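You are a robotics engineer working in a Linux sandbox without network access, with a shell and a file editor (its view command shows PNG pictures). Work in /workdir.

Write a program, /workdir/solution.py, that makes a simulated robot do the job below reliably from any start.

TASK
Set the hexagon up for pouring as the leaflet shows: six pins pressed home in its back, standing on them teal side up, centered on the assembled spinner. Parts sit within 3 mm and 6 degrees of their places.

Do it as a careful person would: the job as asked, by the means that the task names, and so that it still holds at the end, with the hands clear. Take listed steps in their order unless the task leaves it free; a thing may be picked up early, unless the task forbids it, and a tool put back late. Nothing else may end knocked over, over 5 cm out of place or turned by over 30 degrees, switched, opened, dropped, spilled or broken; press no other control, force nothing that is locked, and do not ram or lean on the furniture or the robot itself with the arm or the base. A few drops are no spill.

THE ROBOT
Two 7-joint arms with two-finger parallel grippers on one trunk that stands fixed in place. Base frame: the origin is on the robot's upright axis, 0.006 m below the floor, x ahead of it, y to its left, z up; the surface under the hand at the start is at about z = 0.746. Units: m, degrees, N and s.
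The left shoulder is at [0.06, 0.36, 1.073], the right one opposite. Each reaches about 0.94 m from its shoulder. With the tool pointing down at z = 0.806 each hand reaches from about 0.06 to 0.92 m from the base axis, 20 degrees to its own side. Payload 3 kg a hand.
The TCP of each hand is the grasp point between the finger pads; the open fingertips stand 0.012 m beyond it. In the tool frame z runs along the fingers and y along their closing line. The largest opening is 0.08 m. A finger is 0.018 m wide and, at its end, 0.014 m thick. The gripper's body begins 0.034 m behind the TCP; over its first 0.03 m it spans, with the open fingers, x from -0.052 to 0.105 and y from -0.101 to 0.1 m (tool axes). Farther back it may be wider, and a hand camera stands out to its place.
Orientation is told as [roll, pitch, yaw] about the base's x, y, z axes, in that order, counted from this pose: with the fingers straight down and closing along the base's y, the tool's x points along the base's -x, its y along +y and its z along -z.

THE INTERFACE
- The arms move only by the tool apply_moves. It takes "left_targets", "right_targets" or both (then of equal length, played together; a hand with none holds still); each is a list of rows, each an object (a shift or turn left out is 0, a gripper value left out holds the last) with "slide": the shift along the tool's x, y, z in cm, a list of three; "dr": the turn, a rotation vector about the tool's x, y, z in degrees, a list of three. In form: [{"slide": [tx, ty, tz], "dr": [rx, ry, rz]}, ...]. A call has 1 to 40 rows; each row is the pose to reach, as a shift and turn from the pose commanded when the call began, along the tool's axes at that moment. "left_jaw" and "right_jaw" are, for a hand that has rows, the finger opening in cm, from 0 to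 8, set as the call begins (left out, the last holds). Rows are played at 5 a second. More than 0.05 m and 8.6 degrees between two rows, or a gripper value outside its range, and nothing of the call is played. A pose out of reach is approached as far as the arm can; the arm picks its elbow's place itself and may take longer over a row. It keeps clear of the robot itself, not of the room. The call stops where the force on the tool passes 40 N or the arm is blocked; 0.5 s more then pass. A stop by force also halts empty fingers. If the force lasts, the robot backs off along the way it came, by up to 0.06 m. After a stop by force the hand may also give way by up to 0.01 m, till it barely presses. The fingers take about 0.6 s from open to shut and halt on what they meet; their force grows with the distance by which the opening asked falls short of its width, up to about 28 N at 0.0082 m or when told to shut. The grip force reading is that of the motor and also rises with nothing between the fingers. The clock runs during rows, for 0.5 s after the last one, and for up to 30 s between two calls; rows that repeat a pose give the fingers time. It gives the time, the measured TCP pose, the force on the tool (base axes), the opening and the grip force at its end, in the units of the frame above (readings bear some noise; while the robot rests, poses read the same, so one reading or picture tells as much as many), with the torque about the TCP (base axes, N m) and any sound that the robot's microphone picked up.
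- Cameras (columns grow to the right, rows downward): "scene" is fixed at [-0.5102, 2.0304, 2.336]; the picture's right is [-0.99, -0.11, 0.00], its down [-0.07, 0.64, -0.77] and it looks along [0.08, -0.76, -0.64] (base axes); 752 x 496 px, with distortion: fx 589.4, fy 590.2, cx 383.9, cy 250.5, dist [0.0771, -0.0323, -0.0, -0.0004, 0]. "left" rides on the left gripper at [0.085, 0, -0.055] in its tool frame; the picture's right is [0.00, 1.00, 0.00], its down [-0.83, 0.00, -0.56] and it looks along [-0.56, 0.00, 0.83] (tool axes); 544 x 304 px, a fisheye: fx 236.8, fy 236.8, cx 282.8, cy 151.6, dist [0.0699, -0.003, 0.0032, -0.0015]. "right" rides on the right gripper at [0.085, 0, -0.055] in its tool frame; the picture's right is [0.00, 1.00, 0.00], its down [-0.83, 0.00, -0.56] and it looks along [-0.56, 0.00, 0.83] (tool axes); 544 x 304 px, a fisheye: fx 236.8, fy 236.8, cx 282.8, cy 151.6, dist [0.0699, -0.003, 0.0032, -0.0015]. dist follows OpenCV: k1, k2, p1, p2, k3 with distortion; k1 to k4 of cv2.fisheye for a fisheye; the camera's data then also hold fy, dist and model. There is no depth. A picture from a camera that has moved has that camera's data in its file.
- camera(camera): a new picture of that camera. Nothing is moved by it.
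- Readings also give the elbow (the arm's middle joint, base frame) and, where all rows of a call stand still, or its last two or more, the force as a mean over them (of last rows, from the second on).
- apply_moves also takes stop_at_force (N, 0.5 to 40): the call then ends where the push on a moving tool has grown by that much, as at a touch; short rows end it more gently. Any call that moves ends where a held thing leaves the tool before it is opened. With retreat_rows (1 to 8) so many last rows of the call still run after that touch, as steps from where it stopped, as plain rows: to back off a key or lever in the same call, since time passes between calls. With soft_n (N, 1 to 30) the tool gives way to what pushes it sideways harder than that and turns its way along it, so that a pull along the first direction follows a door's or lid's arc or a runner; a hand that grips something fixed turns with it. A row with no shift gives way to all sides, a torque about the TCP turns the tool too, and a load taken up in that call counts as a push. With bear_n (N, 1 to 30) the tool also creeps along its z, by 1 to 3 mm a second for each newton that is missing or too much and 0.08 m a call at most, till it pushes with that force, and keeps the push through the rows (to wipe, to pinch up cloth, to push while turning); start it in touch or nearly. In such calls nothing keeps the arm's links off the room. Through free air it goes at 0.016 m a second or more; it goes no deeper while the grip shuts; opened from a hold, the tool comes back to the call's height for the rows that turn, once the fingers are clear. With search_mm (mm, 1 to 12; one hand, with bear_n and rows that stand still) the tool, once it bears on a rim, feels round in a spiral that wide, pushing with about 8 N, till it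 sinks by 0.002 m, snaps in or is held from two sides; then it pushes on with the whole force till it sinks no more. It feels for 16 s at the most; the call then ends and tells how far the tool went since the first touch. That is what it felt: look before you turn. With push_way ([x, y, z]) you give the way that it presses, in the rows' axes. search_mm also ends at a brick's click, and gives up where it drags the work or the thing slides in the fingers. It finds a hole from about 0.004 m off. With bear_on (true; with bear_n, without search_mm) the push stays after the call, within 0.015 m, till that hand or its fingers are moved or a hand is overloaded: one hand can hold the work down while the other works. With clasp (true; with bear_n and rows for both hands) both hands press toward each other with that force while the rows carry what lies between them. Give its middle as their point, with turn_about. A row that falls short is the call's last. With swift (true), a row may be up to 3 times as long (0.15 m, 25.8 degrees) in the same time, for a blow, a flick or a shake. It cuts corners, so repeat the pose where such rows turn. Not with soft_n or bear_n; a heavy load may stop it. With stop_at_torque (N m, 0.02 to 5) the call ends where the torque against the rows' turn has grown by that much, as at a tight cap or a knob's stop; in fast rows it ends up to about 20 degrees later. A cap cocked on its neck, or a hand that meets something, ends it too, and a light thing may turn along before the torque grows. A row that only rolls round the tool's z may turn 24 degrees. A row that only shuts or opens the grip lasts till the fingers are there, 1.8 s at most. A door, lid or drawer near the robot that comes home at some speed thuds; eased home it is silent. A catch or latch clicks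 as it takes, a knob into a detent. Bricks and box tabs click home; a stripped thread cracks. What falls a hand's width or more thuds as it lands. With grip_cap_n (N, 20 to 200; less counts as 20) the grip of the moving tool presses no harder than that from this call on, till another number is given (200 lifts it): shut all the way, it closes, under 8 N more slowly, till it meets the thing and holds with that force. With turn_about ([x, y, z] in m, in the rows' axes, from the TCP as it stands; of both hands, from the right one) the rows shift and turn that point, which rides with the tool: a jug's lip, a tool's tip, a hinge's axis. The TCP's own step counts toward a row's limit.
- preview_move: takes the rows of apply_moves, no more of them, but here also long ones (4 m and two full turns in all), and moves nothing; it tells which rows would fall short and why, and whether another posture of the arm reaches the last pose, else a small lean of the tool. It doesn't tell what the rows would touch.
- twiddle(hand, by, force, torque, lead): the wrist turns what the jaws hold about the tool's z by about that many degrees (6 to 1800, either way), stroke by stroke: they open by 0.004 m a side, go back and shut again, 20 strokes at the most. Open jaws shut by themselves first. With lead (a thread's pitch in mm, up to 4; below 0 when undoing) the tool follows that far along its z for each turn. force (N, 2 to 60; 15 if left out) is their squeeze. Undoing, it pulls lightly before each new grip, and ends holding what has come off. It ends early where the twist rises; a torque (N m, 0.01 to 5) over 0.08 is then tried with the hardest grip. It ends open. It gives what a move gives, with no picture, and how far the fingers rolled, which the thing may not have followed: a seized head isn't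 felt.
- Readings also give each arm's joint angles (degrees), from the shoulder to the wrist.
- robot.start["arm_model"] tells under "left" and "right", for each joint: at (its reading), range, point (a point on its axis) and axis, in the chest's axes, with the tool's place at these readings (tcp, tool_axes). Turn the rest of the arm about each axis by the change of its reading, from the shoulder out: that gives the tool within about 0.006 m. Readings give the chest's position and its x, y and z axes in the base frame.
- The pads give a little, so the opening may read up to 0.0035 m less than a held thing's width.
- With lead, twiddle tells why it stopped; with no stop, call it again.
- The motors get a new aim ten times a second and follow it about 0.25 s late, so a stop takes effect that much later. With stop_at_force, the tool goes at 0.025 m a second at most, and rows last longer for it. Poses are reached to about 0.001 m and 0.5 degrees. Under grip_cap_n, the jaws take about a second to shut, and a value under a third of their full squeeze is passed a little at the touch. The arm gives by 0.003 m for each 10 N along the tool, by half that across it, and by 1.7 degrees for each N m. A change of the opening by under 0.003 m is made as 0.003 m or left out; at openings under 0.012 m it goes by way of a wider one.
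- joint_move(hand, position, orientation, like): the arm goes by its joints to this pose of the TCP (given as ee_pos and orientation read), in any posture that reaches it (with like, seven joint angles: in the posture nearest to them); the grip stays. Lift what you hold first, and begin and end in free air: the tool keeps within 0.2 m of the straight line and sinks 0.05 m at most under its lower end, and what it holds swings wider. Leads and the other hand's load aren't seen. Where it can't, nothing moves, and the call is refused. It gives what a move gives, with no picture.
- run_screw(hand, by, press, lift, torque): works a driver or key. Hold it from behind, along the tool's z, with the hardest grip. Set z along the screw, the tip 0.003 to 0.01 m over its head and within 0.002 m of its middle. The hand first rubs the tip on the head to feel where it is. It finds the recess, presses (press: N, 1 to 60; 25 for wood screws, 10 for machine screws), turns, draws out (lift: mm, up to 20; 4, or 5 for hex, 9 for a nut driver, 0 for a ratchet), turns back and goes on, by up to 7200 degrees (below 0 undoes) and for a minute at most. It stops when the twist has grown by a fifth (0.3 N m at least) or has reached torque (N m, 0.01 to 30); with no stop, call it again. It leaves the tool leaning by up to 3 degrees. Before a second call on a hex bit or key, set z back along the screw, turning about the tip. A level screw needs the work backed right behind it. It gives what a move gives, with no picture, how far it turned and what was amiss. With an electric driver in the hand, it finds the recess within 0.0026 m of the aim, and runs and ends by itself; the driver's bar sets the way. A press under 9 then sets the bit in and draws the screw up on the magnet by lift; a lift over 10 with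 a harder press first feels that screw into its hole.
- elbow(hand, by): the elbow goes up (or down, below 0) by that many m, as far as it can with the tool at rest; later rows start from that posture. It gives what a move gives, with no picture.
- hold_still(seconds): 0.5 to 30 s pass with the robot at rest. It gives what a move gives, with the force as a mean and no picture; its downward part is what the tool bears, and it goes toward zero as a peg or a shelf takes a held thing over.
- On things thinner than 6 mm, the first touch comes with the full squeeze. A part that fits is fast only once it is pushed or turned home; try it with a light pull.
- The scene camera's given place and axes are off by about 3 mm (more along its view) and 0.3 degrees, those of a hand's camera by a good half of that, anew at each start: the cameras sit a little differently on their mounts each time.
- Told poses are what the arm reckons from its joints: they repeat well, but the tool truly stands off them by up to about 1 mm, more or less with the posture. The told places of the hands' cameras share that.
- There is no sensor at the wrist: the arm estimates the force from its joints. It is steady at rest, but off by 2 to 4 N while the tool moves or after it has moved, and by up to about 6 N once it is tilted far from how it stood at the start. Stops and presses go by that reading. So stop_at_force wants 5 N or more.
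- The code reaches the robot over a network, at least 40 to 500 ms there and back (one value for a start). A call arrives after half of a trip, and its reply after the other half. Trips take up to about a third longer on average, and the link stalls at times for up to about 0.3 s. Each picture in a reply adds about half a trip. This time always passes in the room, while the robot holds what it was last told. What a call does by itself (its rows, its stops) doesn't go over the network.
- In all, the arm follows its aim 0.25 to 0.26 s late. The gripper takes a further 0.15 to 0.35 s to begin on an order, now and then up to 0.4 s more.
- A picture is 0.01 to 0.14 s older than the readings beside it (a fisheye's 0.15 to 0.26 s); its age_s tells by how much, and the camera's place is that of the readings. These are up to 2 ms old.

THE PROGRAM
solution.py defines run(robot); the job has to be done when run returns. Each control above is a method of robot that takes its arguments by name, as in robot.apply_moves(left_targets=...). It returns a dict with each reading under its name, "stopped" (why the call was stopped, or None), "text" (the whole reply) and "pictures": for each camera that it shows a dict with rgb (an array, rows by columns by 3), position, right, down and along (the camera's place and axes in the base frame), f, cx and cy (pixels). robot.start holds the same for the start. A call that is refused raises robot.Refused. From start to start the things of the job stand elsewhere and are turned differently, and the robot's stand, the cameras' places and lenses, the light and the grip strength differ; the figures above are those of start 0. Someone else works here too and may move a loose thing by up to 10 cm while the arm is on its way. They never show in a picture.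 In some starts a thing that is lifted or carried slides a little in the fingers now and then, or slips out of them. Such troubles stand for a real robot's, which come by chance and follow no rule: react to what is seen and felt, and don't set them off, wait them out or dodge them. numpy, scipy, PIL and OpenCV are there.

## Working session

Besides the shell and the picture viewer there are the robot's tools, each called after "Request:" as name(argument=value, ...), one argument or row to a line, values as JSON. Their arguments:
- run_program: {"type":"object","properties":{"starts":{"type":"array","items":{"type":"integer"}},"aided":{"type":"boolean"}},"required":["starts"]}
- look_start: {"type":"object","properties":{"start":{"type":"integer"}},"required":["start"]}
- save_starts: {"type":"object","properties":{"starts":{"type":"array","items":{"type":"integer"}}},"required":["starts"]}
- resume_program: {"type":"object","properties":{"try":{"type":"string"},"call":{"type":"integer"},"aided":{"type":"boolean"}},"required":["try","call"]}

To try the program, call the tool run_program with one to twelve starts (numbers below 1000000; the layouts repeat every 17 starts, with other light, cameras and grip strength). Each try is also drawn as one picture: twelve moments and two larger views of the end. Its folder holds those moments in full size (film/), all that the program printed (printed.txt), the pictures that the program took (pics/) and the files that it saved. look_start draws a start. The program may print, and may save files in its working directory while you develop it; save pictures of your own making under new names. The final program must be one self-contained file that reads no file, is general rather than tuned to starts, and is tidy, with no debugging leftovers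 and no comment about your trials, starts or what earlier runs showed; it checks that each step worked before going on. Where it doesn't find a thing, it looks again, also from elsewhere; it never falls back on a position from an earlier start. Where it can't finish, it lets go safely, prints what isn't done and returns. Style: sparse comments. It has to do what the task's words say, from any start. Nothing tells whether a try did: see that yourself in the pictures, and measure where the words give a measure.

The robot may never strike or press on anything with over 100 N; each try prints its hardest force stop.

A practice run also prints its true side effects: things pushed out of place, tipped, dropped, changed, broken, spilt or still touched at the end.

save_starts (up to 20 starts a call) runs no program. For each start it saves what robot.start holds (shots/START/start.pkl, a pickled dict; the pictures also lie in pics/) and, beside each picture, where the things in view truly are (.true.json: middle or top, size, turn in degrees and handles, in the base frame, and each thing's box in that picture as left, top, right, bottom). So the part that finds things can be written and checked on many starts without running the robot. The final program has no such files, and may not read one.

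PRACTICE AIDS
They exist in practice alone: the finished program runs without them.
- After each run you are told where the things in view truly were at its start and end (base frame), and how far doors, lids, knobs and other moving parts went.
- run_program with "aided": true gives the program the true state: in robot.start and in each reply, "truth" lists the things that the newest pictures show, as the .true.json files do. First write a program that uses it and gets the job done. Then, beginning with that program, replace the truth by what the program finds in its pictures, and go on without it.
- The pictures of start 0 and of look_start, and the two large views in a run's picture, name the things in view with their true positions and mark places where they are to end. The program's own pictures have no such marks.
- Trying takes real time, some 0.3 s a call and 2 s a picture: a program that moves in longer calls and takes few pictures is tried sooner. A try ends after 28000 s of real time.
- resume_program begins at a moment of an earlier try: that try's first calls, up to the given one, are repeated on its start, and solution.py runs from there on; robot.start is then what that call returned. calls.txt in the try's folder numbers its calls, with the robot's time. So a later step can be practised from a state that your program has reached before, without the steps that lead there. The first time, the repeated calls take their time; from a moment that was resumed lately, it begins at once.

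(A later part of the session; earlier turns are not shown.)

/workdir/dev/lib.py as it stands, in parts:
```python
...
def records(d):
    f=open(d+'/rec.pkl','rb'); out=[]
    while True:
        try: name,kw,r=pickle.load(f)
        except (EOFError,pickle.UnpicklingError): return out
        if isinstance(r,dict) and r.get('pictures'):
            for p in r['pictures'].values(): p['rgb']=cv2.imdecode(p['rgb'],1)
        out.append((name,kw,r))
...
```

```bash
cd /workdir && cat src/b_rig.py
```

```text
# ---------------------------------------------------------------- the robot

SHOULDER = {"left": vec(0.06, 0.36, 1.073), "right": vec(0.06, -0.36, 1.073)}
SIDE = {"left": 1, "right": -1}
CAMERA_AT = vec(0.085, 0, -0.055)
CAMERA_PITCH = 34.25
EASY_POSTURE = [-20, -26, -9, 148, -5, 58, -27]


def other(hand):
    return HANDS[hand == "left"]


def nearer_hand(p):
    return HANDS[int(p[1] < -0.08)]


def swing_and_yaw(R):
    """Splits an orientation into a lean (a rotation vector) and a turn about the upright."""
    axis = np.cross(-UP, R[:, 2])
    swing = unit(axis) * np.arctan2(norm(axis), -R[2, 2])
    return swing, bearing(-(Rotation.from_rotvec(-swing).as_matrix() @ R)[:, 0])


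def wrist_turn(hand, p, R):
    """How far the last joint is from the middle of its range."""
    wrist = p - 0.2 * R[:, 2]
    return wrap(swing_and_yaw(R)[1] - bearing(wrist - SHOULDER[hand]) + 45 * SIDE[hand])


def wrist_turns(hand, poses):
    return np.abs([wrist_turn(hand, *pose) for pose in poses])


def eye(target, distance, yaw, slant):
    """The hand's pose that shows target well clear of the fingers, seen slant degrees off the upright."""
    R = rpy(0, CAMERA_PITCH - 10 - slant, yaw)
    sight = heading(yaw) * np.sin(np.radians(slant)) - UP * np.cos(np.radians(slant))
    return target - distance * sight - R @ CAMERA_AT, R


def span(hand, p, R):
    """From the shoulder to the wrist: the arm is folded at 0.21 m and stretched at 0.72 m."""
    d = p - 0.207 * R[:, 2] - SHOULDER[hand]
    return norm(d - 0.088 * unit(d - R[:, 2] * (d @ R[:, 2])))


def in_reach(hand, p, R):
    return 0.215 < span(hand, p, R) < 0.705 and abs(wrist_turn(hand, p, R)) < 155


def eased(hand, p, R, least=0.27, most=0.68):
    """The nearest place at that height where the arm is neither folded nor stretched."""
    s = span(hand, p, R)
    return p + (np.clip(s, least, most) - s) * unit(at_height(p - SHOULDER[hand], 0))


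def hand_pieces(opening):
    """The fingers and the gripper's body as convex pieces, in the tool's frame."""
    def slab(z, x, y0, y1, side):
        return [(sx * x * MM, side * (opening / 2 + y * MM), z * MM) for sx in (-1, 1) for y in (y0, y1)]

    pieces = []
    for side in (-1, 1):
        pieces.append(slab(12, 9, 0, 12, side) + slab(-3, 9, 0, 15, side))
        pieces.append(slab(-3, 9.5, 2, 15, side) + slab(-34, 11, 9, 27, side))
    return [np.array(p) for p in pieces]


def cover(view, pieces, pose, mask, margin=0):
    p, R = pose
    for piece in pieces:
        between = (piece[:, None] + piece[None]).reshape(-1, 3) / 2
        hull = cv2.convexHull(np.round(view.project(p + between @ R.T)).astype(np.int32))
        cv2.fillConvexPoly(mask, hull, 1)
        if margin:
            cv2.polylines(mask, [hull], True, 1, 2 * margin + 1)


def mask_fingers(view):
    mask = np.zeros(view.blind.shape, np.uint8)
    body = [np.array([(x, y + dy, z) for x in (-0.024, 0.024) for dy in (0, 0.02) for z in (-0.034, -0.045)])
            for y in np.arange(-0.1, 0.09, 0.02)]
    cover(view, hand_pieces(view.opening) + body, view.tool, mask, 2)
    view.blind = mask > 0


class Rig:
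    """Moves the arms to poses in the base frame and takes pictures."""

    def __init__(self, robot):
        self.robot = robot
        self.reply = robot.start
        self.aim = {h: self.pose(h) for h in HANDS}
        self.mount = {h: np.zeros(6) for h in HANDS}
        self.snaps = 0

    def pose(self, hand):
        return vec(*self.reply[hand + "_ee_pos"]), rpy(*self.reply[hand + "_orientation"])

    def opening(self, hand):
        return float(self.reply[hand + "_opening"])

    def squeeze(self, hand):
        return float(self.reply[hand + "_gripper_force"])

    def force(self, hand):
        return vec(*self.reply[hand + "_wrist_force"])

    def heard(self, sound):
        return sum(line.count(sound) for line in self.reply["text"].splitlines() if line.startswith("heard"))

    def rows(self, hand, poses):
        p0, R0 = self.aim[hand]
        rows, last = [], np.zeros(3)
        for p, R in poses:
            short = Rotation.from_matrix(R0.T @ R).as_rotvec(degrees=True)
            last = min((short, short - 360 * unit(short)), key=lambda dr: norm(dr - last))
            rows.append({"slide": (100 * (p - p0) @ R0).tolist(), "dr": last.tolist()})
        return rows

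    def play(self, paths, jaws=None, **options):
        """Plays paths of poses; returns why it was stopped, or None."""
        count = max(len(path) for path in paths.values())
        paths = {h: path + path[-1:] * (count - len(path)) for h, path in paths.items()}
        for first in range(0, count, 40):
            part = {h: path[first:first + 40] for h, path in paths.items()}
            call = {h + "_targets": self.rows(h, path) for h, path in part.items()}
            call.update({h + "_jaw": 100 * float(j) for h, j in (jaws or {}).items() if j is not None})
            self.reply = self.robot.apply_moves(**call, **options)
            self.snaps += self.heard("snap") - self.heard("pop")
            stopped = self.reply["stopped"] or ("out of reach" if "out of reach" in self.reply["text"] else None)
            self.aim.update({h: self.pose(h) if "bear_n" in options else path[-1] for h, path in part.items()})
            if stopped:
                self.aim = {h: self.pose(h) for h in HANDS}
                return stopped
        return None

    def line(self, hand, p=None, R=None, step=0.04, start=None, about=ORIGIN):
        """Poses that take the tool's point about along a straight line; the wrist turns the way that it can."""
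        p0, R0 = start or self.aim[hand]
        p, R = p0 if p is None else np.asarray(p, float), R0 if R is None else R
        (s0, y0), (s1, y1) = swing_and_yaw(R0), swing_and_yaw(R)
        spin = wrap(y1 - y0)
        if abs(spin) > 20:
            spin += 360 * round((wrist_turn(hand, p, R) - wrist_turn(hand, p0, R0) - spin) / 360)
        a, b = p0 + R0 @ about, p + R @ about
        count = max(norm(b - a) / step, (abs(spin) + np.degrees(norm(s1 - s0))) / min(7, 300 * step))
        count = int(np.ceil(count + 1e-6))
        weights = np.r_[0.4, np.ones(count - 1), 0.6] if count > 1 else np.ones(1)
        ts = np.cumsum(weights) / weights.sum()
        turns = [Rotation.from_rotvec(s0 + t * (s1 - s0)).as_matrix() @ down(y0 + t * spin) for t in ts]
        return [(eased(hand, a + t * (b - a) - Q @ about, Q, 0.215, np.inf), Q) for t, Q in zip(ts, turns)]

    def route(self, hand, poses, step=0.04, about=ORIGIN):
        path = [self.aim[hand]]
        for p, R in poses:
            path += self.line(hand, p, R, step, path[-1], about)
        return path[1:]

    def move(self, hand, p=None, R=None, step=0.04, jaw=None, rest=1, **options):
        path = self.line(hand, p, R, step)
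        return self.play({hand: path + path[-1:] * rest}, {hand: jaw}, **options)

    def unwind(self, hand, p):
        """Takes an arm to p, pointing down, with its shoulder in the middle of its range."""
        try:
            self.reply = self.robot.joint_move(hand=hand, position=p.tolist(), orientation=[0, 0, 0], like=EASY_POSTURE)
        except self.robot.Refused:
            return
        self.aim[hand] = self.pose(hand)

    def wound_up(self, hand):
        return np.abs(vec(*self.reply[hand + "_joint angles"]) - EASY_POSTURE).max() > 15

    def grip(self, hand, opening, rows=5):
        for _ in range(2):
            if not self.play({hand: [self.aim[hand]] * rows}, {hand: opening}):
                break
        return self.opening(hand)

    def look(self, hand):
        view = View(self.robot.camera(camera=hand)["pictures"][hand], self.mount[hand])
        view.hand, view.tool, view.opening = hand, self.pose(hand), self.opening(hand)
        mask_fingers(view)
        return view
```

```bash
cd /workdir && grep -n "" runs/055_start445/log.txt | sed -n '/trouble448/,$p' | cut -c1-220 | head -90
```

```text
101:[448 884s] CHECKPOINT trouble448
102:[454 890s] teal [150, 130, 165, 163]
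103:[454 890s] fallen face [ 0.6148 -0.0181  0.7982]
104:[454 890s]    TRUTH panel [0.614, -0.045, 0.774] -152.0 180 [0.766, 0.783]
105:[454 890s]    TRUTH platter [0.545, 0.207, 0.803] -137.0 0 [0.797, 0.809]
106:[459 903s] refind face [ 0.6  0.1 -1.5] 3.9 0.45
107:[459 903s] teal [225, 238]
108:[459 903s] hunt face 0.76 1.0 [ 0.6138 -0.0445  0.78  ] 0.0
109:[463 916s] refind face [0.5 0.4 0.1] 0.6 1.0
110:[463 916s] centred? [  68.6 -251.9    0. ] -51.8 0.6 1.0 rim 0.95 [0.5457 0.208  0.8007]
111:[463 916s]    TRUTH panel [0.614, -0.045, 0.774] -152.0 180 [0.766, 0.783]
112:[463 916s]    TRUTH platter [0.545, 0.207, 0.803] -137.0 0 [0.797, 0.809]
113:[463 916s] scoop left [ 0.6146 -0.0362 -0.788 ] [ 0.0508  0.9987 -0.0062] 3.5 16
114:[469 930s]    text: heard: thud
115:[471 934s] gripped left 0.004
116:[473 937s] TROUBLE the fingers did not get the hexagon's edge
117:[476 945s] CHECKPOINT trouble476
118:[482 950s] teal [21, 34, 177, 177]
119:[482 950s] fallen face [ 0.6509 -0.0253  0.7982]
120:[482 950s]    TRUTH panel [0.659, -0.045, 0.774] -153.0 180 [0.765, 0.783]
121:[482 950s]    TRUTH platter [0.545, 0.207, 0.803] -137.0 0 [0.797, 0.809]
122:[487 966s] refind face [ 0.2 -2.6  1.2] 0.3 0.37
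123:[487 966s] teal [236, 230]
124:[487 966s] hunt face 0.76 1.0 [ 0.6597 -0.0444  0.7799] 0.0
125:[491 982s] refind face [-0.1 -0.3 -0.1] 1.2 1.0
126:[491 982s] centred? [ 113.5 -252.7    0. ] -52.1 1.2 1.0 rim 0.96 [0.5456 0.2079 0.8007]
127:[491 982s]    TRUTH panel [0.659, -0.045, 0.774] -153.0 180 [0.765, 0.783]
128:[491 982s]    TRUTH platter [0.545, 0.207, 0.803] -137.0 0 [0.797, 0.809]
129:[491 982s] scoop right [-0.2068  0.4556 -0.8658] [-0.895  -0.4455 -0.0206] 0.3 1
130:[500 1007s] gripped right 0.004
131:[502 1011s] TROUBLE the fingers did not get the hexagon's edge
132:[505 1017s] CHECKPOINT trouble505
133:[511 1023s] teal [106, 37, 174, 186]
134:[511 1023s] fallen face [ 0.654  -0.0523  0.7982]
135:[511 1023s]    TRUTH panel [0.655, -0.035, 0.774] -153.0 180 [0.765, 0.782]
136:[511 1023s]    TRUTH platter [0.545, 0.207, 0.803] -137.0 0 [0.797, 0.809]
137:[516 1038s] refind face [ 1.2  0.6 -3.2] 3.8 0.38
138:[516 1038s] teal [235, 206]
139:[516 1038s] hunt face 0.78 1.0 [ 0.6556 -0.0347  0.7798] 0.0
140:[520 1054s] refind face [ 0.  -0.4 -0.2] 0.8 1.0
141:[520 1054s] centred? [ 109.6 -243.     0. ] -52.3 0.8 1.0 rim 1.0 [0.5457 0.2077 0.8007]
142:[520 1054s]    TRUTH panel [0.655, -0.035, 0.774] -153.0 180 [0.765, 0.782]
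143:[520 1054s]    TRUTH platter [0.545, 0.207, 0.803] -137.0 0 [0.797, 0.809]
144:[520 1054s] scoop right [-0.2142  0.4519 -0.8659] [-0.8934 -0.449  -0.0133] 0.4 1
145:[529 1078s] gripped right 0.004
146:[531 1082s] TROUBLE the fingers did not get the hexagon's edge
147:[534 1089s] CHECKPOINT trouble534
148:[540 1094s] teal [150, 72, 166, 192]
149:[540 1094s] fallen face [ 0.6515 -0.0388  0.7982]
150:[540 1094s]    TRUTH panel [0.651, -0.025, 0.774] -153.0 180 [0.765, 0.782]
151:[540 1094s]    TRUTH platter [0.545, 0.207, 0.803] -137.0 0 [0.797, 0.809]
152:[545 1110s] refind face [-2.3  2.8 -0.5] 1.3 0.35
153:[545 1110s] teal [236, 202]
154:[545 1110s] hunt face 0.78 0.99 [ 0.6511 -0.0249  0.7798] 0.0
155:[549 1126s] refind face [ 0.  -0.2  0.1] 1.0 1.0
156:[549 1126s] centred? [ 105.  -233.2    0. ] -51.8 1.0 1.0 rim 1.0 [0.5455 0.2079 0.8007]
157:[549 1126s]    TRUTH panel [0.651, -0.025, 0.774] -153.0 180 [0.765, 0.782]
158:[549 1126s]    TRUTH platter [0.545, 0.207, 0.803] -137.0 0 [0.797, 0.809]
159:[549 1126s] scoop right [-0.2087  0.4546 -0.8659] [-0.896  -0.4437 -0.017 ] 0.6 3
160:[558 1150s] gripped right 0.0038
161:[560 1154s] TROUBLE the fingers did not get the hexagon's edge
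162:[563 1160s] CHECKPOINT trouble563
163:[569 1166s] teal [12, 68, 184, 170]
164:[569 1166s] fallen face [0.6399 0.001  0.7982]
165:[569 1166s]    TRUTH panel [0.647, -0.016, 0.774] -154.0 180 [0.765, 0.782]
166:[569 1166s]    TRUTH platter [0.545, 0.207, 0.803] -137.0 0 [0.797, 0.809]
167:[574 1178s] refind face [-0.6 -0.1  3. ] 3.6 0.44
168:[574 1178s] teal [239, 230]
169:[574 1178s] hunt face 0.77 1.0 [ 0.6471 -0.0158  0.7798] 0.0
170:[578 1194s] refind face [ 0.2 -0.3 -0.1] 1.1 1.0
171:[578 1194s] centred? [ 101.  -224.2    0. ] -52.1 1.1 1.0 rim 1.0 [0.5459 0.2079 0.8007]
172:[578 1194s]    TRUTH panel [0.647, -0.016, 0.774] -154.0 180 [0.765, 0.782]
173:[578 1194s]    TRUTH platter [0.545, 0.207, 0.803] -137.0 0 [0.797, 0.809]
174:[578 1194s] scoop right [-0.2056  0.456  -0.8659] [-0.8974 -0.4408 -0.019 ] 0.7 1
175:[587 1219s] gripped right 0.0036
176:[589 1222s] TROUBLE the fingers did not get the hexagon's edge
177:[592 1230s] CHECKPOINT trouble592
178:[598 1235s] teal [101, 86, 179, 185]
179:[598 1235s] fallen face [ 0.6404 -0.0251  0.7982]
180:[598 1235s]    TRUTH panel [0.642, -0.007, 0.774] -154.0 180 [0.765, 0.782]
181:[598 1235s]    TRUTH platter [0.545, 0.207, 0.803] -137.0 0 [0.797, 0.809]
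182:[604 1252s] refind face [-2.2  1.5 -2.3] 0.9 0.38
183:[604 1252s] teal [223, 200]
184:[604 1252s] hunt face 0.78 0.97 [ 0.6427 -0.0061  0.7797] 0.0
185:[608 1266s] refind face [-0.8 -0.6  0.2] 1.0 1.0
186:[608 1266s] centred? [  96.2 -214.6    0. ] -52.0 1.0 1.0 rim 1.0 [0.5456 0.2079 0.8007]
187:[608 1266s]    TRUTH panel [0.642, -0.007, 0.774] -154.0 180 [0.765, 0.782]
188:[608 1266s]    TRUTH platter [0.545, 0.207, 0.803] -137.0 0 [0.797, 0.809]
189:[608 1266s] scoop right [ 0.4996 -0.0235 -0.8659] [-0.0712 -0.9974 -0.0141] -0.2 3
190:[618 1291s] gripped right 0.004
```

```bash
cd /workdir && grep -n "" runs/055_start445/log.txt | sed -n '191,$p' | cut -c1-220 | grep -v "TRUTH platter\|teal \[" | head -70; cat dev/show.py | head -30; python3 dev/show.py runs/055_start445 l464-472; python3 dev/show.py runs/055_start445 r493-501
```

```text
191:[620 1294s] TROUBLE the fingers did not get the hexagon's edge
192:[623 1302s] CHECKPOINT trouble623
194:[629 1308s] fallen face [ 0.652  -0.0202  0.7982]
195:[629 1308s]    TRUTH panel [0.651, -0.006, 0.773] -153.0 180 [0.765, 0.782]
197:[634 1324s] refind face [-0.2  2.4  0.2] 2.4 0.4
199:[634 1324s] hunt face 0.79 1.0 [ 0.651  -0.0051  0.7797] 0.0
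200:[638 1340s] refind face [-0.1 -0.4 -0. ] 0.9 1.0
201:[638 1340s] centred? [ 105.1 -213.5    0. ] -52.3 0.9 1.0 rim 1.0 [0.5456 0.2078 0.8007]
202:[638 1340s]    TRUTH panel [0.651, -0.006, 0.773] -153.0 180 [0.765, 0.782]
204:[638 1340s] scoop right [ 0.5    -0.0115 -0.8659] [-0.0469 -0.9988 -0.0138] -0.0 3
205:[647 1365s] gripped right 0.011
206:[649 1377s]    text: right hand out of reach, approached as far as the arm can: row 11 (row 11: joint 2, 7 at its end (1 is at the shoulder); short by 0.014 m and 3.0 degrees)
207:[649 1377s] TROUBLE the right hand was stopped: out of reach
208:[666 1416s] CHECKPOINT trouble666
210:[672 1422s] fallen face [0.5556 0.2218 0.7982]
211:[672 1422s]    TRUTH panel [0.551, 0.224, 0.825] -57.0 180 [0.816, 0.834]
213:[677 1432s] refind face [-1.  -1.5 -1.7] 4.1 0.45
215:[677 1432s] hunt face 0.7 0.93 [0.5507 0.2247 0.8324] 0.0
216:[681 1441s] refind face [-0.1 -0.3  0.2] 0.8 0.94
217:[681 1441s] centred? [ 6.1 17.4  0. ] 0.4 0.8 0.94 rim 1.0 [0.5449 0.2067 0.8007]
218:[681 1441s]    TRUTH panel [0.551, 0.224, 0.825] -57.0 180 [0.816, 0.834]
220:[681 1441s] scoop right [ 0.5109  0.3437 -0.7879] [ 0.5442 -0.8388 -0.0131] 3.5 12
221:[691 1467s] gripped right 0.0116
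222:[692 1477s]    text: right hand out of reach, approached as far as the arm can: row 36 (row 36: joint 2, 7 at its end (1 is at the shoulder); short by 0.01 m and 3.0 degrees)
223:[692 1477s] TROUBLE the right hand was stopped: out of reach
224:[709 1517s] CHECKPOINT trouble709
226:[715 1523s] fallen face [0.5596 0.2112 0.7982]
227:[715 1523s]    TRUTH panel [0.552, 0.215, 0.825] 9.0 180 [0.816, 0.834]
229:[720 1533s] refind face [-2.7 -2.1  1.4] 4.8 0.43
231:[720 1533s] hunt face 0.7 0.85 [0.5516 0.2154 0.8325] 0.0
232:[724 1542s] refind face [ 0.4 -0.7  0.4] 0.6 0.85
234:[724 1542s] hunt face 0.73 0.83 [0.5518 0.2151 0.8327] 0.0
235:[724 1542s] centred? [7.4 7.9 0. ] 0.4 0.6 0.85 rim 1.0 [0.5446 0.207  0.8007]
236:[724 1542s]    TRUTH panel [0.552, 0.215, 0.825] 9.0 180 [0.816, 0.834]
238:[734 1564s] refind face [ 0.2  0.4 -0.2] 0.1 1.0
239:[734 1564s] centred? [-0.9  1.6  0. ] 0.2 0.1 1.0 rim 1.0 [0.5448 0.207  0.8007]
240:[734 1564s]    TRUTH panel [0.544, 0.208, 0.825] 9.0 180 [0.816, 0.834]
242:[743 1583s] refind face [ 0.1 -0.1 -0.1] 0.3 1.0
243:[743 1583s] centred? [-0.5 -0.   0. ] 0.1 0.3 1.0 rim 1.0 [0.5448 0.2069 0.8007]
244:[743 1583s]    TRUTH panel [0.544, 0.206, 0.825] 9.0 180 [0.816, 0.834]
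246:[743 1583s] CHECKPOINT stand_hexagon
247:[747 1590s] END
import sys
exec(open('/workdir/dev/lib.py').read())
d=sys.argv[1]; R=records(d)
for rng in sys.argv[2:]:
    h={'l':'left','r':'right'}[rng[0]]; a,b=map(int,rng[1:].split('-'))
    for n in range(a,b+1):
        name,kw,r=R[n]
        if name=='camera': print(n,'camera',kw['camera']); continue
        if not isinstance(r,dict) or h+'_ee_pos' not in r: print(n,name,str(r)[:200]); continue
        T=kw.get(h+'_targets')
        print(n,len(T) if T else '-',np.round(T[-1]['slide'],2) if T else '',{k:round(v,2) for k,v in kw.items() if isinstance(v,(int,float)) and 'targets' not in k},r[h+'_ee_pos'],r[h+'_orientation'],'F',r[h+'_wrist_force'],'op',r[h+'_opening'],r[h+'_gripper_force'],(r['stopped'] or '')[:90], 'SNAP'*('snap' in r['text']))
    print()
464 9 [ 1.23 -6.51  9.5 ] {'left_jaw': 8.0} [0.5461, -0.0401, 0.8336] [38.1, -0.3, -93.0] F [3.2, -1.2, 2.8] op 0.08 0.0  
465 5 [ 0.02 -1.97  2.52] {} [0.5464, -0.04, 0.8013] [38.1, -0.2, -93.0] F [1.6, -0.6, 2.7] op 0.08 0.1  
466 2 [-0.04  0.05  0.  ] {} [0.5469, -0.0402, 0.8016] [37.9, -0.7, -93.0] F [2.7, -0.1, 2.1] op 0.08 0.1  
467 4 [ 0.   -0.49  0.63] {'stop_at_force': 8} [0.5469, -0.0404, 0.7944] [37.9, -0.7, -93.0] F [3.6, -1.8, 2.0] op 0.08 0.1  
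468 5 [-0.    1.02  0.81] {'stop_at_force': 8} [0.5598, -0.0413, 0.7941] [37.9, -0.7, -93.0] F [1.7, -1.1, 1.8] op 0.08 0.1  
469 18 [-0.08 10.02 -3.82] {} [0.6154, -0.0443, 0.8856] [38.1, -0.2, -93.0] F [2.4, -1.3, 0.9] op 0.08 0.0  
470 5 [0. 0. 0.] {'left_jaw': 4.0} [0.6154, -0.0444, 0.8855] [38.1, -0.2, -93.0] F [2.2, -1.4, 0.8] op 0.04 0.0  
471 5 [0. 0. 0.] {'left_jaw': 0.4} [0.6153, -0.0444, 0.8856] [38.1, -0.2, -93.0] F [2.3, -1.4, 1.0] op 0.004 0.1  
472 2 [-0.02  0.04 -0.01] {} [0.6153, -0.0444, 0.8856] [38.1, -0.2, -93.0] F [2.3, -1.3, 0.9] op 0.004 0.0  

493 17 [-28.75  45.8   22.2 ] {'right_jaw': 8.0} [0.6883, -0.1016, 0.8274] [29.9, -1.0, 26.3] F [0.3, 1.4, -1.1] op 0.08 0.1  
494 5 [ 0.07 -1.6   2.77] {} [0.6885, -0.1015, 0.796] [29.9, -1.1, 26.3] F [1.7, 2.1, -2.3] op 0.08 0.1  
495 2 [ 0.12  0.   -0.01] {} [0.6868, -0.1028, 0.7955] [29.9, -1.1, 26.7] F [2.1, 2.6, -3.1] op 0.08 0.1  
496 4 [ 0.02 -0.4   0.69] {'stop_at_force': 8} [0.6871, -0.1025, 0.7878] [29.9, -1.1, 26.8] F [1.6, 1.8, -1.6] op 0.08 0.1  
497 5 [-0.    1.13  0.65] {'stop_at_force': 8} [0.6814, -0.0911, 0.7881] [29.9, -1.1, 26.8] F [1.9, 0.5, -1.9] op 0.08 0.1  
498 18 [-0.3  11.53 -5.62] {} [0.6496, -0.0262, 0.8939] [30.3, -0.2, 26.6] F [0.5, -0.3, -2.4] op 0.08 0.1  
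499 5 [0. 0. 0.] {'right_jaw': 4.0} [0.6497, -0.0264, 0.8939] [30.3, -0.2, 26.6] F [0.4, -0.3, -2.5] op 0.04 0.2  
500 5 [0. 0. 0.] {'right_jaw': 0.4} [0.6497, -0.0264, 0.8939] [30.3, -0.2, 26.6] F [0.4, -0.3, -2.5] op 0.004 0.1  
501 2 [ 0.09 -0.04  0.04] {} [0.6484, -0.0269, 0.894] [30.3, -0.2, 26.6] F [0.7, 0.4, -2.7] op 0.004 0.2  
```

View /workdir/runs/055_start445/film.png

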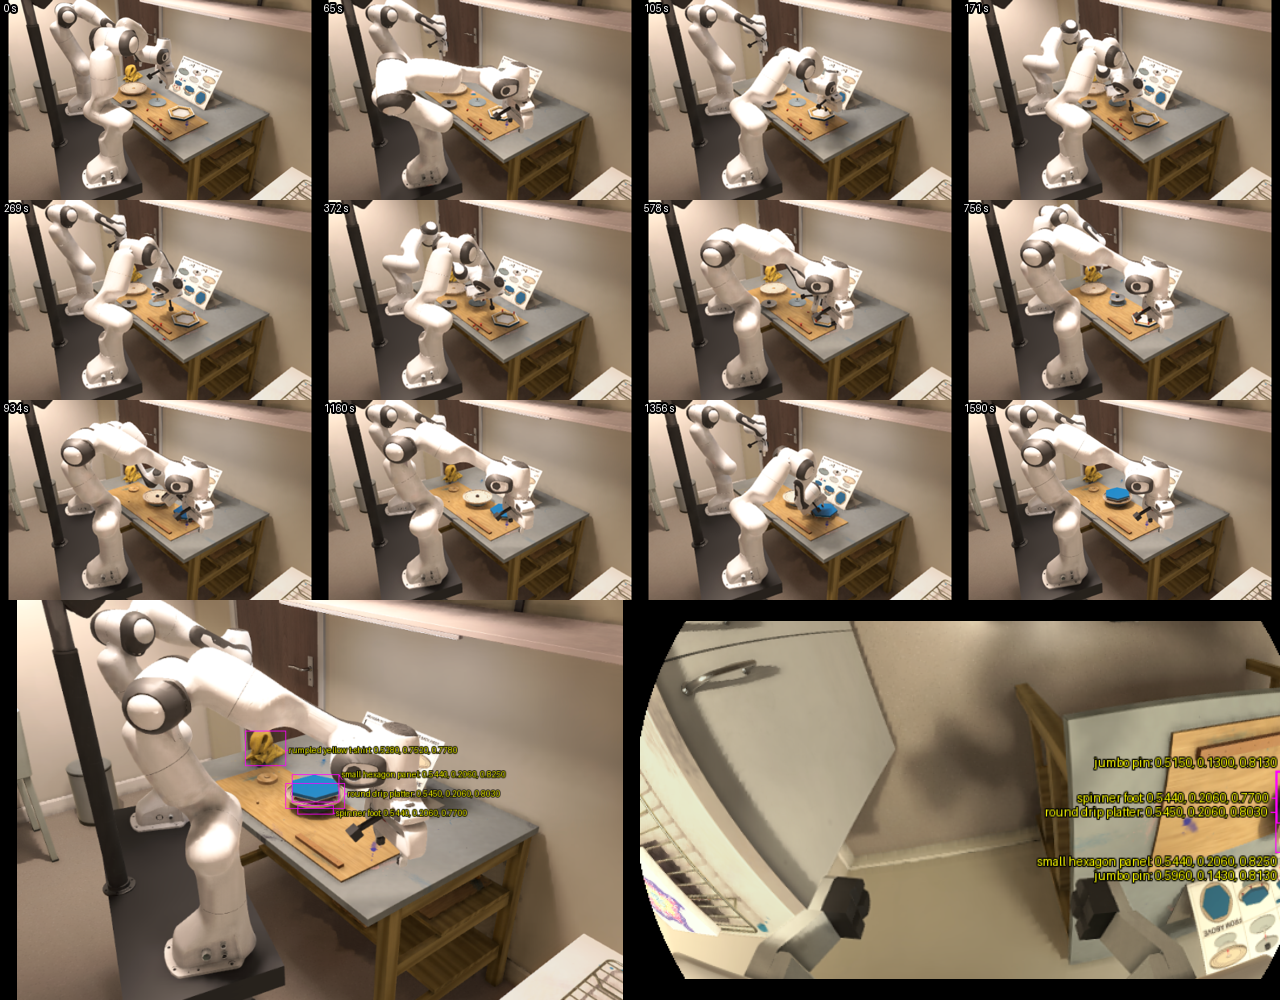

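```bash
cd /workdir && ls runs/055_start445/pics | sed -n '150,175p' | tr '\n' ' '; cat dev/pics.py; cat dev/build.sh; grep -n "def snap" -A8 dev/*.py | head -30
```

```text
440_left.png 442_left.json 442_left.png 444_left.json 444_left.png 450_left.json 450_left.png 454_left.json 454_left.png 458_left.json 458_left.png 465_left.json 465_left.png 467_left.json 467_left.png 471_right.json 471_right.png 473_right.json 473_right.png 475_right.json 475_right.png 485_right.json 485_right.png 502_left.json 502_left.png 503_right.json exec(open('/workdir/dev/lib.py').read())
R=records(sys.argv[1]); ims=[]
for n in map(int,sys.argv[2].split(',')):
    name,kw,r=R[n]; im=r['pictures'][kw['camera']]['rgb'].copy(); cv2.putText(im,str(n),(5,20),0,0.6,(255,255,0),1); ims.append(im)
mont('m.png',ims,int(sys.argv[3]) if len(sys.argv)>3 else 2)
cd /workdir; cat src/*.py dev/rec.py dev/$1.py > solution.py; python3 -m pyflakes solution.py 2>/dev/null; python3 -m py_compile solution.py
dev/rec.py:66:def snap(tag):
dev/rec.py-67-    if not SNAP: return
dev/rec.py-68-    REC.camera(camera='left'); T=list(REC.truth); REC.camera(camera='scene'); T=max(T,REC.truth,key=lambda T:sum(t['name'].endswith(('pin','panel')) for t in T))
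dev/rec.py-69-    P=[t for t in T if t['name'].endswith('panel')]; Q=[t for t in T if t['name'].endswith('platter')]
dev/rec.py-70-    log('SNAP',tag,[(t['centre'],t['yaw'],t['tilt']) for t in P+Q],
dev/rec.py-71-        ' '.join('%.0f/%s'%(1000*norm(np.array(t['centre'])-P[0]['centre']),t['tilt']) for t in T if t['name'].endswith('pin')) if P else '')
```

```bash
cd /workdir && for f in $(grep -l "\] scoop" runs/*/log.txt); do echo "== $f"; grep -A3 "\] scoop" $f | grep "scoop\|gripped\|thud" | cut -c1-130; done 2>/dev/null | tail -120
```

```text
== runs/036_start34/log.txt
[47 984s] scoop left [-0.5607 -0.2619 -0.7855] [-0.3041  0.9475 -0.0988] 2.4 36
[59 1005s] gripped left 0.0037
== runs/038_start34/log.txt
[47 985s] scoop left [ 0.2189 -0.4496 -0.866 ] [ 0.8952  0.4457 -0.0051] 2.1 18
[60 1013s] gripped left 0.0105
== runs/049_start421/log.txt
[476 927s] scoop right [-0.2504  0.565  -0.7862] [-0.9438 -0.3236  0.068 ] 2.9 18
[484 947s] gripped right 0.0108
== runs/055_start445/log.txt
[463 916s] scoop left [ 0.6146 -0.0362 -0.788 ] [ 0.0508  0.9987 -0.0062] 3.5 16
[469 930s]    text: heard: thud
[471 934s] gripped left 0.004
[491 982s] scoop right [-0.2068  0.4556 -0.8658] [-0.895  -0.4455 -0.0206] 0.3 1
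[500 1007s] gripped right 0.004
[520 1054s] scoop right [-0.2142  0.4519 -0.8659] [-0.8934 -0.449  -0.0133] 0.4 1
[529 1078s] gripped right 0.004
[549 1126s] scoop right [-0.2087  0.4546 -0.8659] [-0.896  -0.4437 -0.017 ] 0.6 3
[558 1150s] gripped right 0.0038
[578 1194s] scoop right [-0.2056  0.456  -0.8659] [-0.8974 -0.4408 -0.019 ] 0.7 1
[587 1219s] gripped right 0.0036
[608 1266s] scoop right [ 0.4996 -0.0235 -0.8659] [-0.0712 -0.9974 -0.0141] -0.2 3
[618 1291s] gripped right 0.004
[638 1340s] scoop right [ 0.5    -0.0115 -0.8659] [-0.0469 -0.9988 -0.0138] -0.0 3
[647 1365s] gripped right 0.011
[681 1441s] scoop right [ 0.5109  0.3437 -0.7879] [ 0.5442 -0.8388 -0.0131] 3.5 12
[691 1467s] gripped right 0.0116
```

```bash
cd /workdir && cat > dev/y20.py <<'E'
exec(open('/workdir/dev/lib.py').read())
R=records(sys.argv[1]); h=sys.argv[2]; a,b=map(int,sys.argv[3].split('-'))
for n in range(a,b+1):
    name,kw,r=R[n]
    if isinstance(r,dict) and h+'_ee_pos' in r and (kw.get(h+'_targets') or kw.get('hand')==h):
        print(n,r[h+'_ee_pos'],r[h+'_orientation'],r[h+'_joint angles'],np.round(r[h+'_elbow'],2),(r['stopped'] or '')[:50])
E
python3 dev/y20.py runs/055_start445 right 645-660; python3 dev/y20.py runs/055_start445 right 690-698; sed -n '/^    def hand_clearance/,/^    def pick/p' src/e_bench.py
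```

```text
645 [0.6707, -0.0062, 0.8951] [-29.9, -0.3, 87.2] [2.8, 37.3, 31.2, 103.7, -69.0, 33.4, -6.1] [ 0.3  -0.3   1.28] 
646 [0.6706, -0.0062, 0.8951] [-29.9, -0.3, 87.2] [2.9, 37.3, 31.2, 103.7, -69.0, 33.4, -6.1] [ 0.3  -0.3   1.28] 
647 [0.6707, -0.0062, 0.8948] [-29.8, -0.3, 87.2] [2.8, 37.3, 31.2, 103.7, -68.9, 33.4, -6.2] [ 0.3  -0.31  1.28] 
648 [0.5282, 0.2767, 0.9673] [-64.2, -16.8, 165.0] [0.6, 71.8, 60.8, 92.7, -62.0, -4.0, -79.9] [ 0.37 -0.28  1.13] 
649 [0.4812, 0.3894, 0.9372] [-86.1, -2.9, 179.3] [14.9, 99.0, 89.9, 77.5, 23.0, -3.6, -208.8] [ 0.34 -0.2   1.02] 
653 [0.4812, 0.3893, 0.9372] [-86.1, -2.9, 179.3] [14.9, 99.0, 89.9, 77.5, 23.0, -3.6, -208.8] [ 0.34 -0.2   1.02] 
654 [0.5571, 0.139, 0.9252] [-74.9, 0.1, -170.4] [-25.2, 79.3, 74.5, 110.4, 13.0, 16.2, -192.9] [ 0.38 -0.42  1.11] 
655 [0.5578, 0.1387, 0.8772] [-75.2, 0.1, -170.4] [-24.1, 84.8, 72.1, 108.0, 10.7, 16.2, -196.0] [ 0.38 -0.42  1.08] 
656 [0.5569, 0.1391, 0.8764] [-74.6, 0.2, -170.5] [-23.9, 84.2, 71.9, 108.2, 10.6, 15.7, -195.7] [ 0.38 -0.42  1.08] 
657 [0.5565, 0.1388, 0.8625] [-74.8, 0.2, -170.4] [-23.7, 85.9, 71.2, 107.5, 10.0, 15.9, -196.7] [ 0.38 -0.42  1.07] 
658 [0.5566, 0.1387, 0.8625] [-74.7, 0.2, -170.4] [-23.7, 85.9, 71.2, 107.4, 10.0, 15.9, -196.6] [ 0.38 -0.42  1.07] 
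659 [0.5566, 0.1387, 0.8625] [-74.7, 0.2, -170.4] [-23.7, 85.9, 71.2, 107.4, 10.0, 15.9, -196.6] [ 0.38 -0.42  1.07] 
660 [0.5567, 0.1387, 0.8624] [-74.7, 0.1, -170.4] [-23.7, 85.9, 71.2, 107.4, 10.0, 15.9, -196.6] [ 0.38 -0.42  1.07] 
690 [0.5515, 0.2239, 0.938] [-38.3, -0.3, 123.0] [38.5, 36.7, 10.5, 97.0, -58.0, 15.8, -25.7] [ 0.25 -0.19  1.28] 
691 [0.5515, 0.2239, 0.938] [-38.3, -0.3, 123.1] [38.5, 36.7, 10.5, 97.0, -58.0, 15.8, -25.8] [ 0.25 -0.19  1.28] 
692 [0.4786, 0.3964, 0.9387] [-85.6, -1.6, 179.1] [16.5, 98.6, 89.7, 76.1, 21.6, -4.0, -208.0] [ 0.34 -0.19  1.02] 
696 [0.4786, 0.3962, 0.9386] [-85.6, -1.6, 179.1] [16.4, 98.6, 89.7, 76.1, 21.4, -4.1, -207.9] [ 0.34 -0.19  1.02] 
697 [0.5555, 0.1367, 0.9226] [-75.2, -0.1, -170.7] [-26.3, 81.7, 75.1, 111.2, 8.2, 15.3, -189.9] [ 0.38 -0.43  1.1 ] 
698 [0.556, 0.1369, 0.8747] [-75.2, -0.1, -170.7] [-25.1, 86.7, 72.5, 108.8, 5.9, 15.3, -192.8] [ 0.38 -0.42  1.07] 
    def hand_clearance(self, poses, opening, skip=()):
        points, room = hand_points(opening)
        return self.clearance(np.array([p + points @ R.T for p, R in poses]), room, skip)

    def ground(self, p):
        """The height of what a thing at p would lie on."""
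        gaps = [over for beside, over in self.solids(p, ["pins"]) if beside < 0 < over]
        return p[2] - min(gaps, default=0) * MM * self.scale

    def open_spot(self):
        """A place on the board that is far from all things and that both hands reach well."""
        places = self.parts["board"].at(np.mgrid[-300:301:15, -120:121:15, 1:2].reshape(3, -1).T)
        room = np.min([np.where(over < 0, beside, 60) for beside, over in self.solids(places)], 0)
        stretch = np.max([np.linalg.norm((places - SHOULDER[h])[:, :2], axis=1) for h in HANDS], 0) / MM
        v = self.parts["board"].local(places)[:, 1]
        score = np.minimum(room, BOARD_HALF[1] - 15 - np.abs(v)).clip(None, 55) + 0.06 * v.clip(None, 20)
        score -= 0.02 * stretch + (stretch - 720).clip(0)
        return at_height(places[score.argmax()], self.top)

    # -- moving

    def follow(self, hand, path, jaw=None):
        stopped = self.rig.play({hand: path}, {hand: jaw})
        if stopped:
            raise Trouble(f"the {hand} hand was stopped: {stopped}")

    def go(self, hand, poses, jaw=None, step=0.04, rest=1, about=ORIGIN, within=2.5 * MM):
        """Moves through poses; if the last is not met within so much, once more from where the hand reads."""
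        for _ in range(2):
            path = self.rig.route(hand, poses, step, about)
            self.follow(hand, path + path[-1:] * rest, jaw)
            p, R = self.rig.pose(hand)
            if max(norm(p - path[-1][0]), angle_between(R, path[-1][1]) * MM) < within:
                return
            self.rig.aim[hand], poses, step, within = (p, R), poses[-1:], 0.005, np.inf

    def step_by(self, hand, d, **options):
        p, R = self.rig.aim[hand]
        self.go(hand, [(p + d, R)], **options)

    def go_exactly(self, hand, p, R, **options):
        self.go(hand, [(p, R)], within=0.4 * MM, **options)

    def fly(self, hand, p, R, jaw=None, under=0.015, rest=1):
        """Goes to a pose by the lowest clear way; the load may reach so far under the hand."""
        p0, R0 = self.rig.aim[hand]
        for height in (0, 0.07, 0.11, 0.16, 0.22):
            z = self.top + height
            rise, over = (at_height(p0, max(p0[2], z)), R0), (at_height(p, max(p[2], z)), R)
            way = [(q - UP * under, Q) for q, Q in self.rig.line(hand, *over, 0.025, rise)]
            if self.hand_clearance(way, max(self.rig.opening(hand), jaw or 0)).min() > 20:
                break
        self.go(hand, [rise] * bool(z > p0[2]) + [over] + [(p, R)] * bool(z > p[2]), jaw, rest=rest)

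    def park(self, hand):
        """Takes a hand up and out of the way. An arm at the end of a joint may get free by leaning the tool."""
        rig, home = self.rig, PARK[hand][0]
        for lean in (0, 30, -60):
            p, R = rig.aim[hand]
            R = turn(np.cross(p - SHOULDER[hand], UP), lean) @ R
            up = eased(hand, at_height(p, max(p[2], self.top + 0.19)), R), R
            stopped = norm(p - home) > 0.02 and rig.play({hand: rig.route(hand, [up, PARK[hand]])})
            if (stopped or rig.wound_up(hand)) and rig.pose(hand)[0][2] > self.top + 0.18:
                rig.unwind(hand, home)
            if norm(rig.pose(hand)[0] - home) < 0.03:
                return
        raise Trouble(f"the {hand} hand can't get out of the way")

    def work_with(self, hand):
        self.park(other(hand))

    def lower(self, hand, p, force=8):
        """Goes gently to p or until the hand touches something; returns how far short it ended."""
        self.rig.move(hand, p, step=0.005, stop_at_force=force)
        return norm(self.rig.pose(hand)[0] - p)

    def ease(self, hand):
        """Takes the push off a hand without moving it."""
        self.rig.move(hand, *self.rig.pose(hand), step=0.005)

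    def best_pose(self, hand, poses, opening, skip=(), costs=0.0, enough=4.5):
        """Of poses to work in, the one in reach with the most room less its cost: (pose, score)."""
        room = self.hand_clearance(poses, opening, skip)
        failures = np.array([sum(norm(p - q) < 0.004 and angle_between(R, Q) < 10 for q, Q in self.failed_grips)
                             for p, R in poses])
        fit = (room > 1.2) & (failures < 2) & [in_reach(hand, p, R) and in_reach(hand, p + 0.05 * UP, R) for p, R in poses]
        strain = np.array([100 * apart(p, eased(hand, p + 0.05 * UP, R)) for p, R in poses])
        score = np.where(fit, np.minimum(room, enough) - costs - strain - 3 * failures, -np.inf)
        return (poses[score.argmax()] if any(fit) else None), score.max()

    def pick(self, hand, pose, opening, widths, depth=0.016, name=None, squeeze=0.0):
```

```bash
cd /workdir && python3 dev/show.py runs/055_start444 r320-335; grep -n "^\[3[12][0-9]" runs/055_start444/log.txt | cut -c1-200; python3 - <<'E'
exec(open('/workdir/dev/lib.py').read())
R=records('runs/055_start444')
print(R[328][2]['stopped'])
E
```

```text
320 10 [-1.15  9.44  0.33] {'right_jaw': 5.0} [0.4507, -0.2173, 0.8254] [-0.2, 12.3, 14.7] F [-0.3, -0.2, 0.6] op 0.0498 0.0  
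321 camera right
322 6 [-0. -8. -0.] {'right_jaw': 5.0} [0.4713, -0.2948, 0.8258] [-0.1, 12.2, 14.7] F [-1.5, 1.4, 0.7] op 0.0498 0.1  
323 camera right
324 10 [4.37 4.32 1.33] {'right_jaw': 2.2} [0.4161, -0.2648, 0.8218] [0.0, 0.0, 60.0] F [-1.7, 1.1, 0.5] op 0.0218 0.1  
325 4 [0. 0. 2.] {} [0.4158, -0.2642, 0.8017] [0.0, 0.0, 59.8] F [-1.5, 1.6, 1.7] op 0.0218 0.1  
326 2 [ 0.06  0.01 -0.05] {} [0.4156, -0.2641, 0.8017] [0.0, 0.0, 59.8] F [-1.4, 1.8, 1.5] op 0.0218 0.1  
327 7 [0. 0. 2.] {'stop_at_force': 8} [0.4153, -0.2645, 0.782] [0.1, 0.0, 60.3] F [-0.8, 0.1, 1.2] op 0.0218 0.1  
328 5 [0. 0. 0.] {'right_jaw': 0.0} [0.4154, -0.2645, 0.7829] [0.0, 0.0, 60.3] F [0.0, 0.6, -0.6] op 0.0112 35.1 stopped in row 1 (right hand): the force on the tool passed its limit at 61 N (the reading 
329 5 [0. 0. 0.] {'right_jaw': 0.0} [0.4154, -0.2646, 0.7828] [-0.1, 0.0, 60.3] F [-0.6, 0.5, -0.4] op 0.0115 34.8  
330 5 [ 0.  0. -3.] {} [0.4153, -0.265, 0.8119] [0.0, 0.0, 60.3] F [0.4, -0.1, 0.6] op 0.0112 34.5  
331 10 [  0.21 -17.13  -0.2 ] {} [0.5634, -0.352, 0.814] [0.0, 0.1, 46.0] F [-0.9, 0.0, 1.0] op 0.0112 35.6  
332 camera right
333 5 [-0.21 -0.19  1.68] {} [0.5662, -0.3519, 0.797] [0.0, 0.1, 46.0] F [-1.7, 0.9, 0.1] op 0.0112 35.5  
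334 2 [-0.05  0.07 -0.11] {} [0.5659, -0.3502, 0.7982] [0.0, 0.1, 46.0] F [-1.0, 1.5, 0.3] op 0.0112 35.0  
335 4 [0.  0.  0.8] {'stop_at_force': 8} [0.5659, -0.3506, 0.7936] [0.0, 0.1, 46.0] F [0.0, 1.0, 1.0] op 0.0112 35.3 stopped in row 4 (right hand): the force on the tool changed by as much as was asked; the  

58:[315 710s]    push 10.5 -3.1 [-6.6 -1.6 20.8] 1
59:[323 722s] examined right [ 0.4173 -0.2675  0.7706] (array([ 0.4154, -0.2647,  0.7757]), array([-0., -0., -1.]), np.float64(0.03))
60:[328 734s]    stopped: stopped in row 1 (right hand): the force on the tool passed its limit at 61 N (the readings are from after the stop); the commanded pose is now the me
61:[329 736s] gripped right 0.0115
stopped in row 1 (right hand): the force on the tool passed its limit at 61 N (the readings are from after the stop); the commanded pose is now the measured one
```

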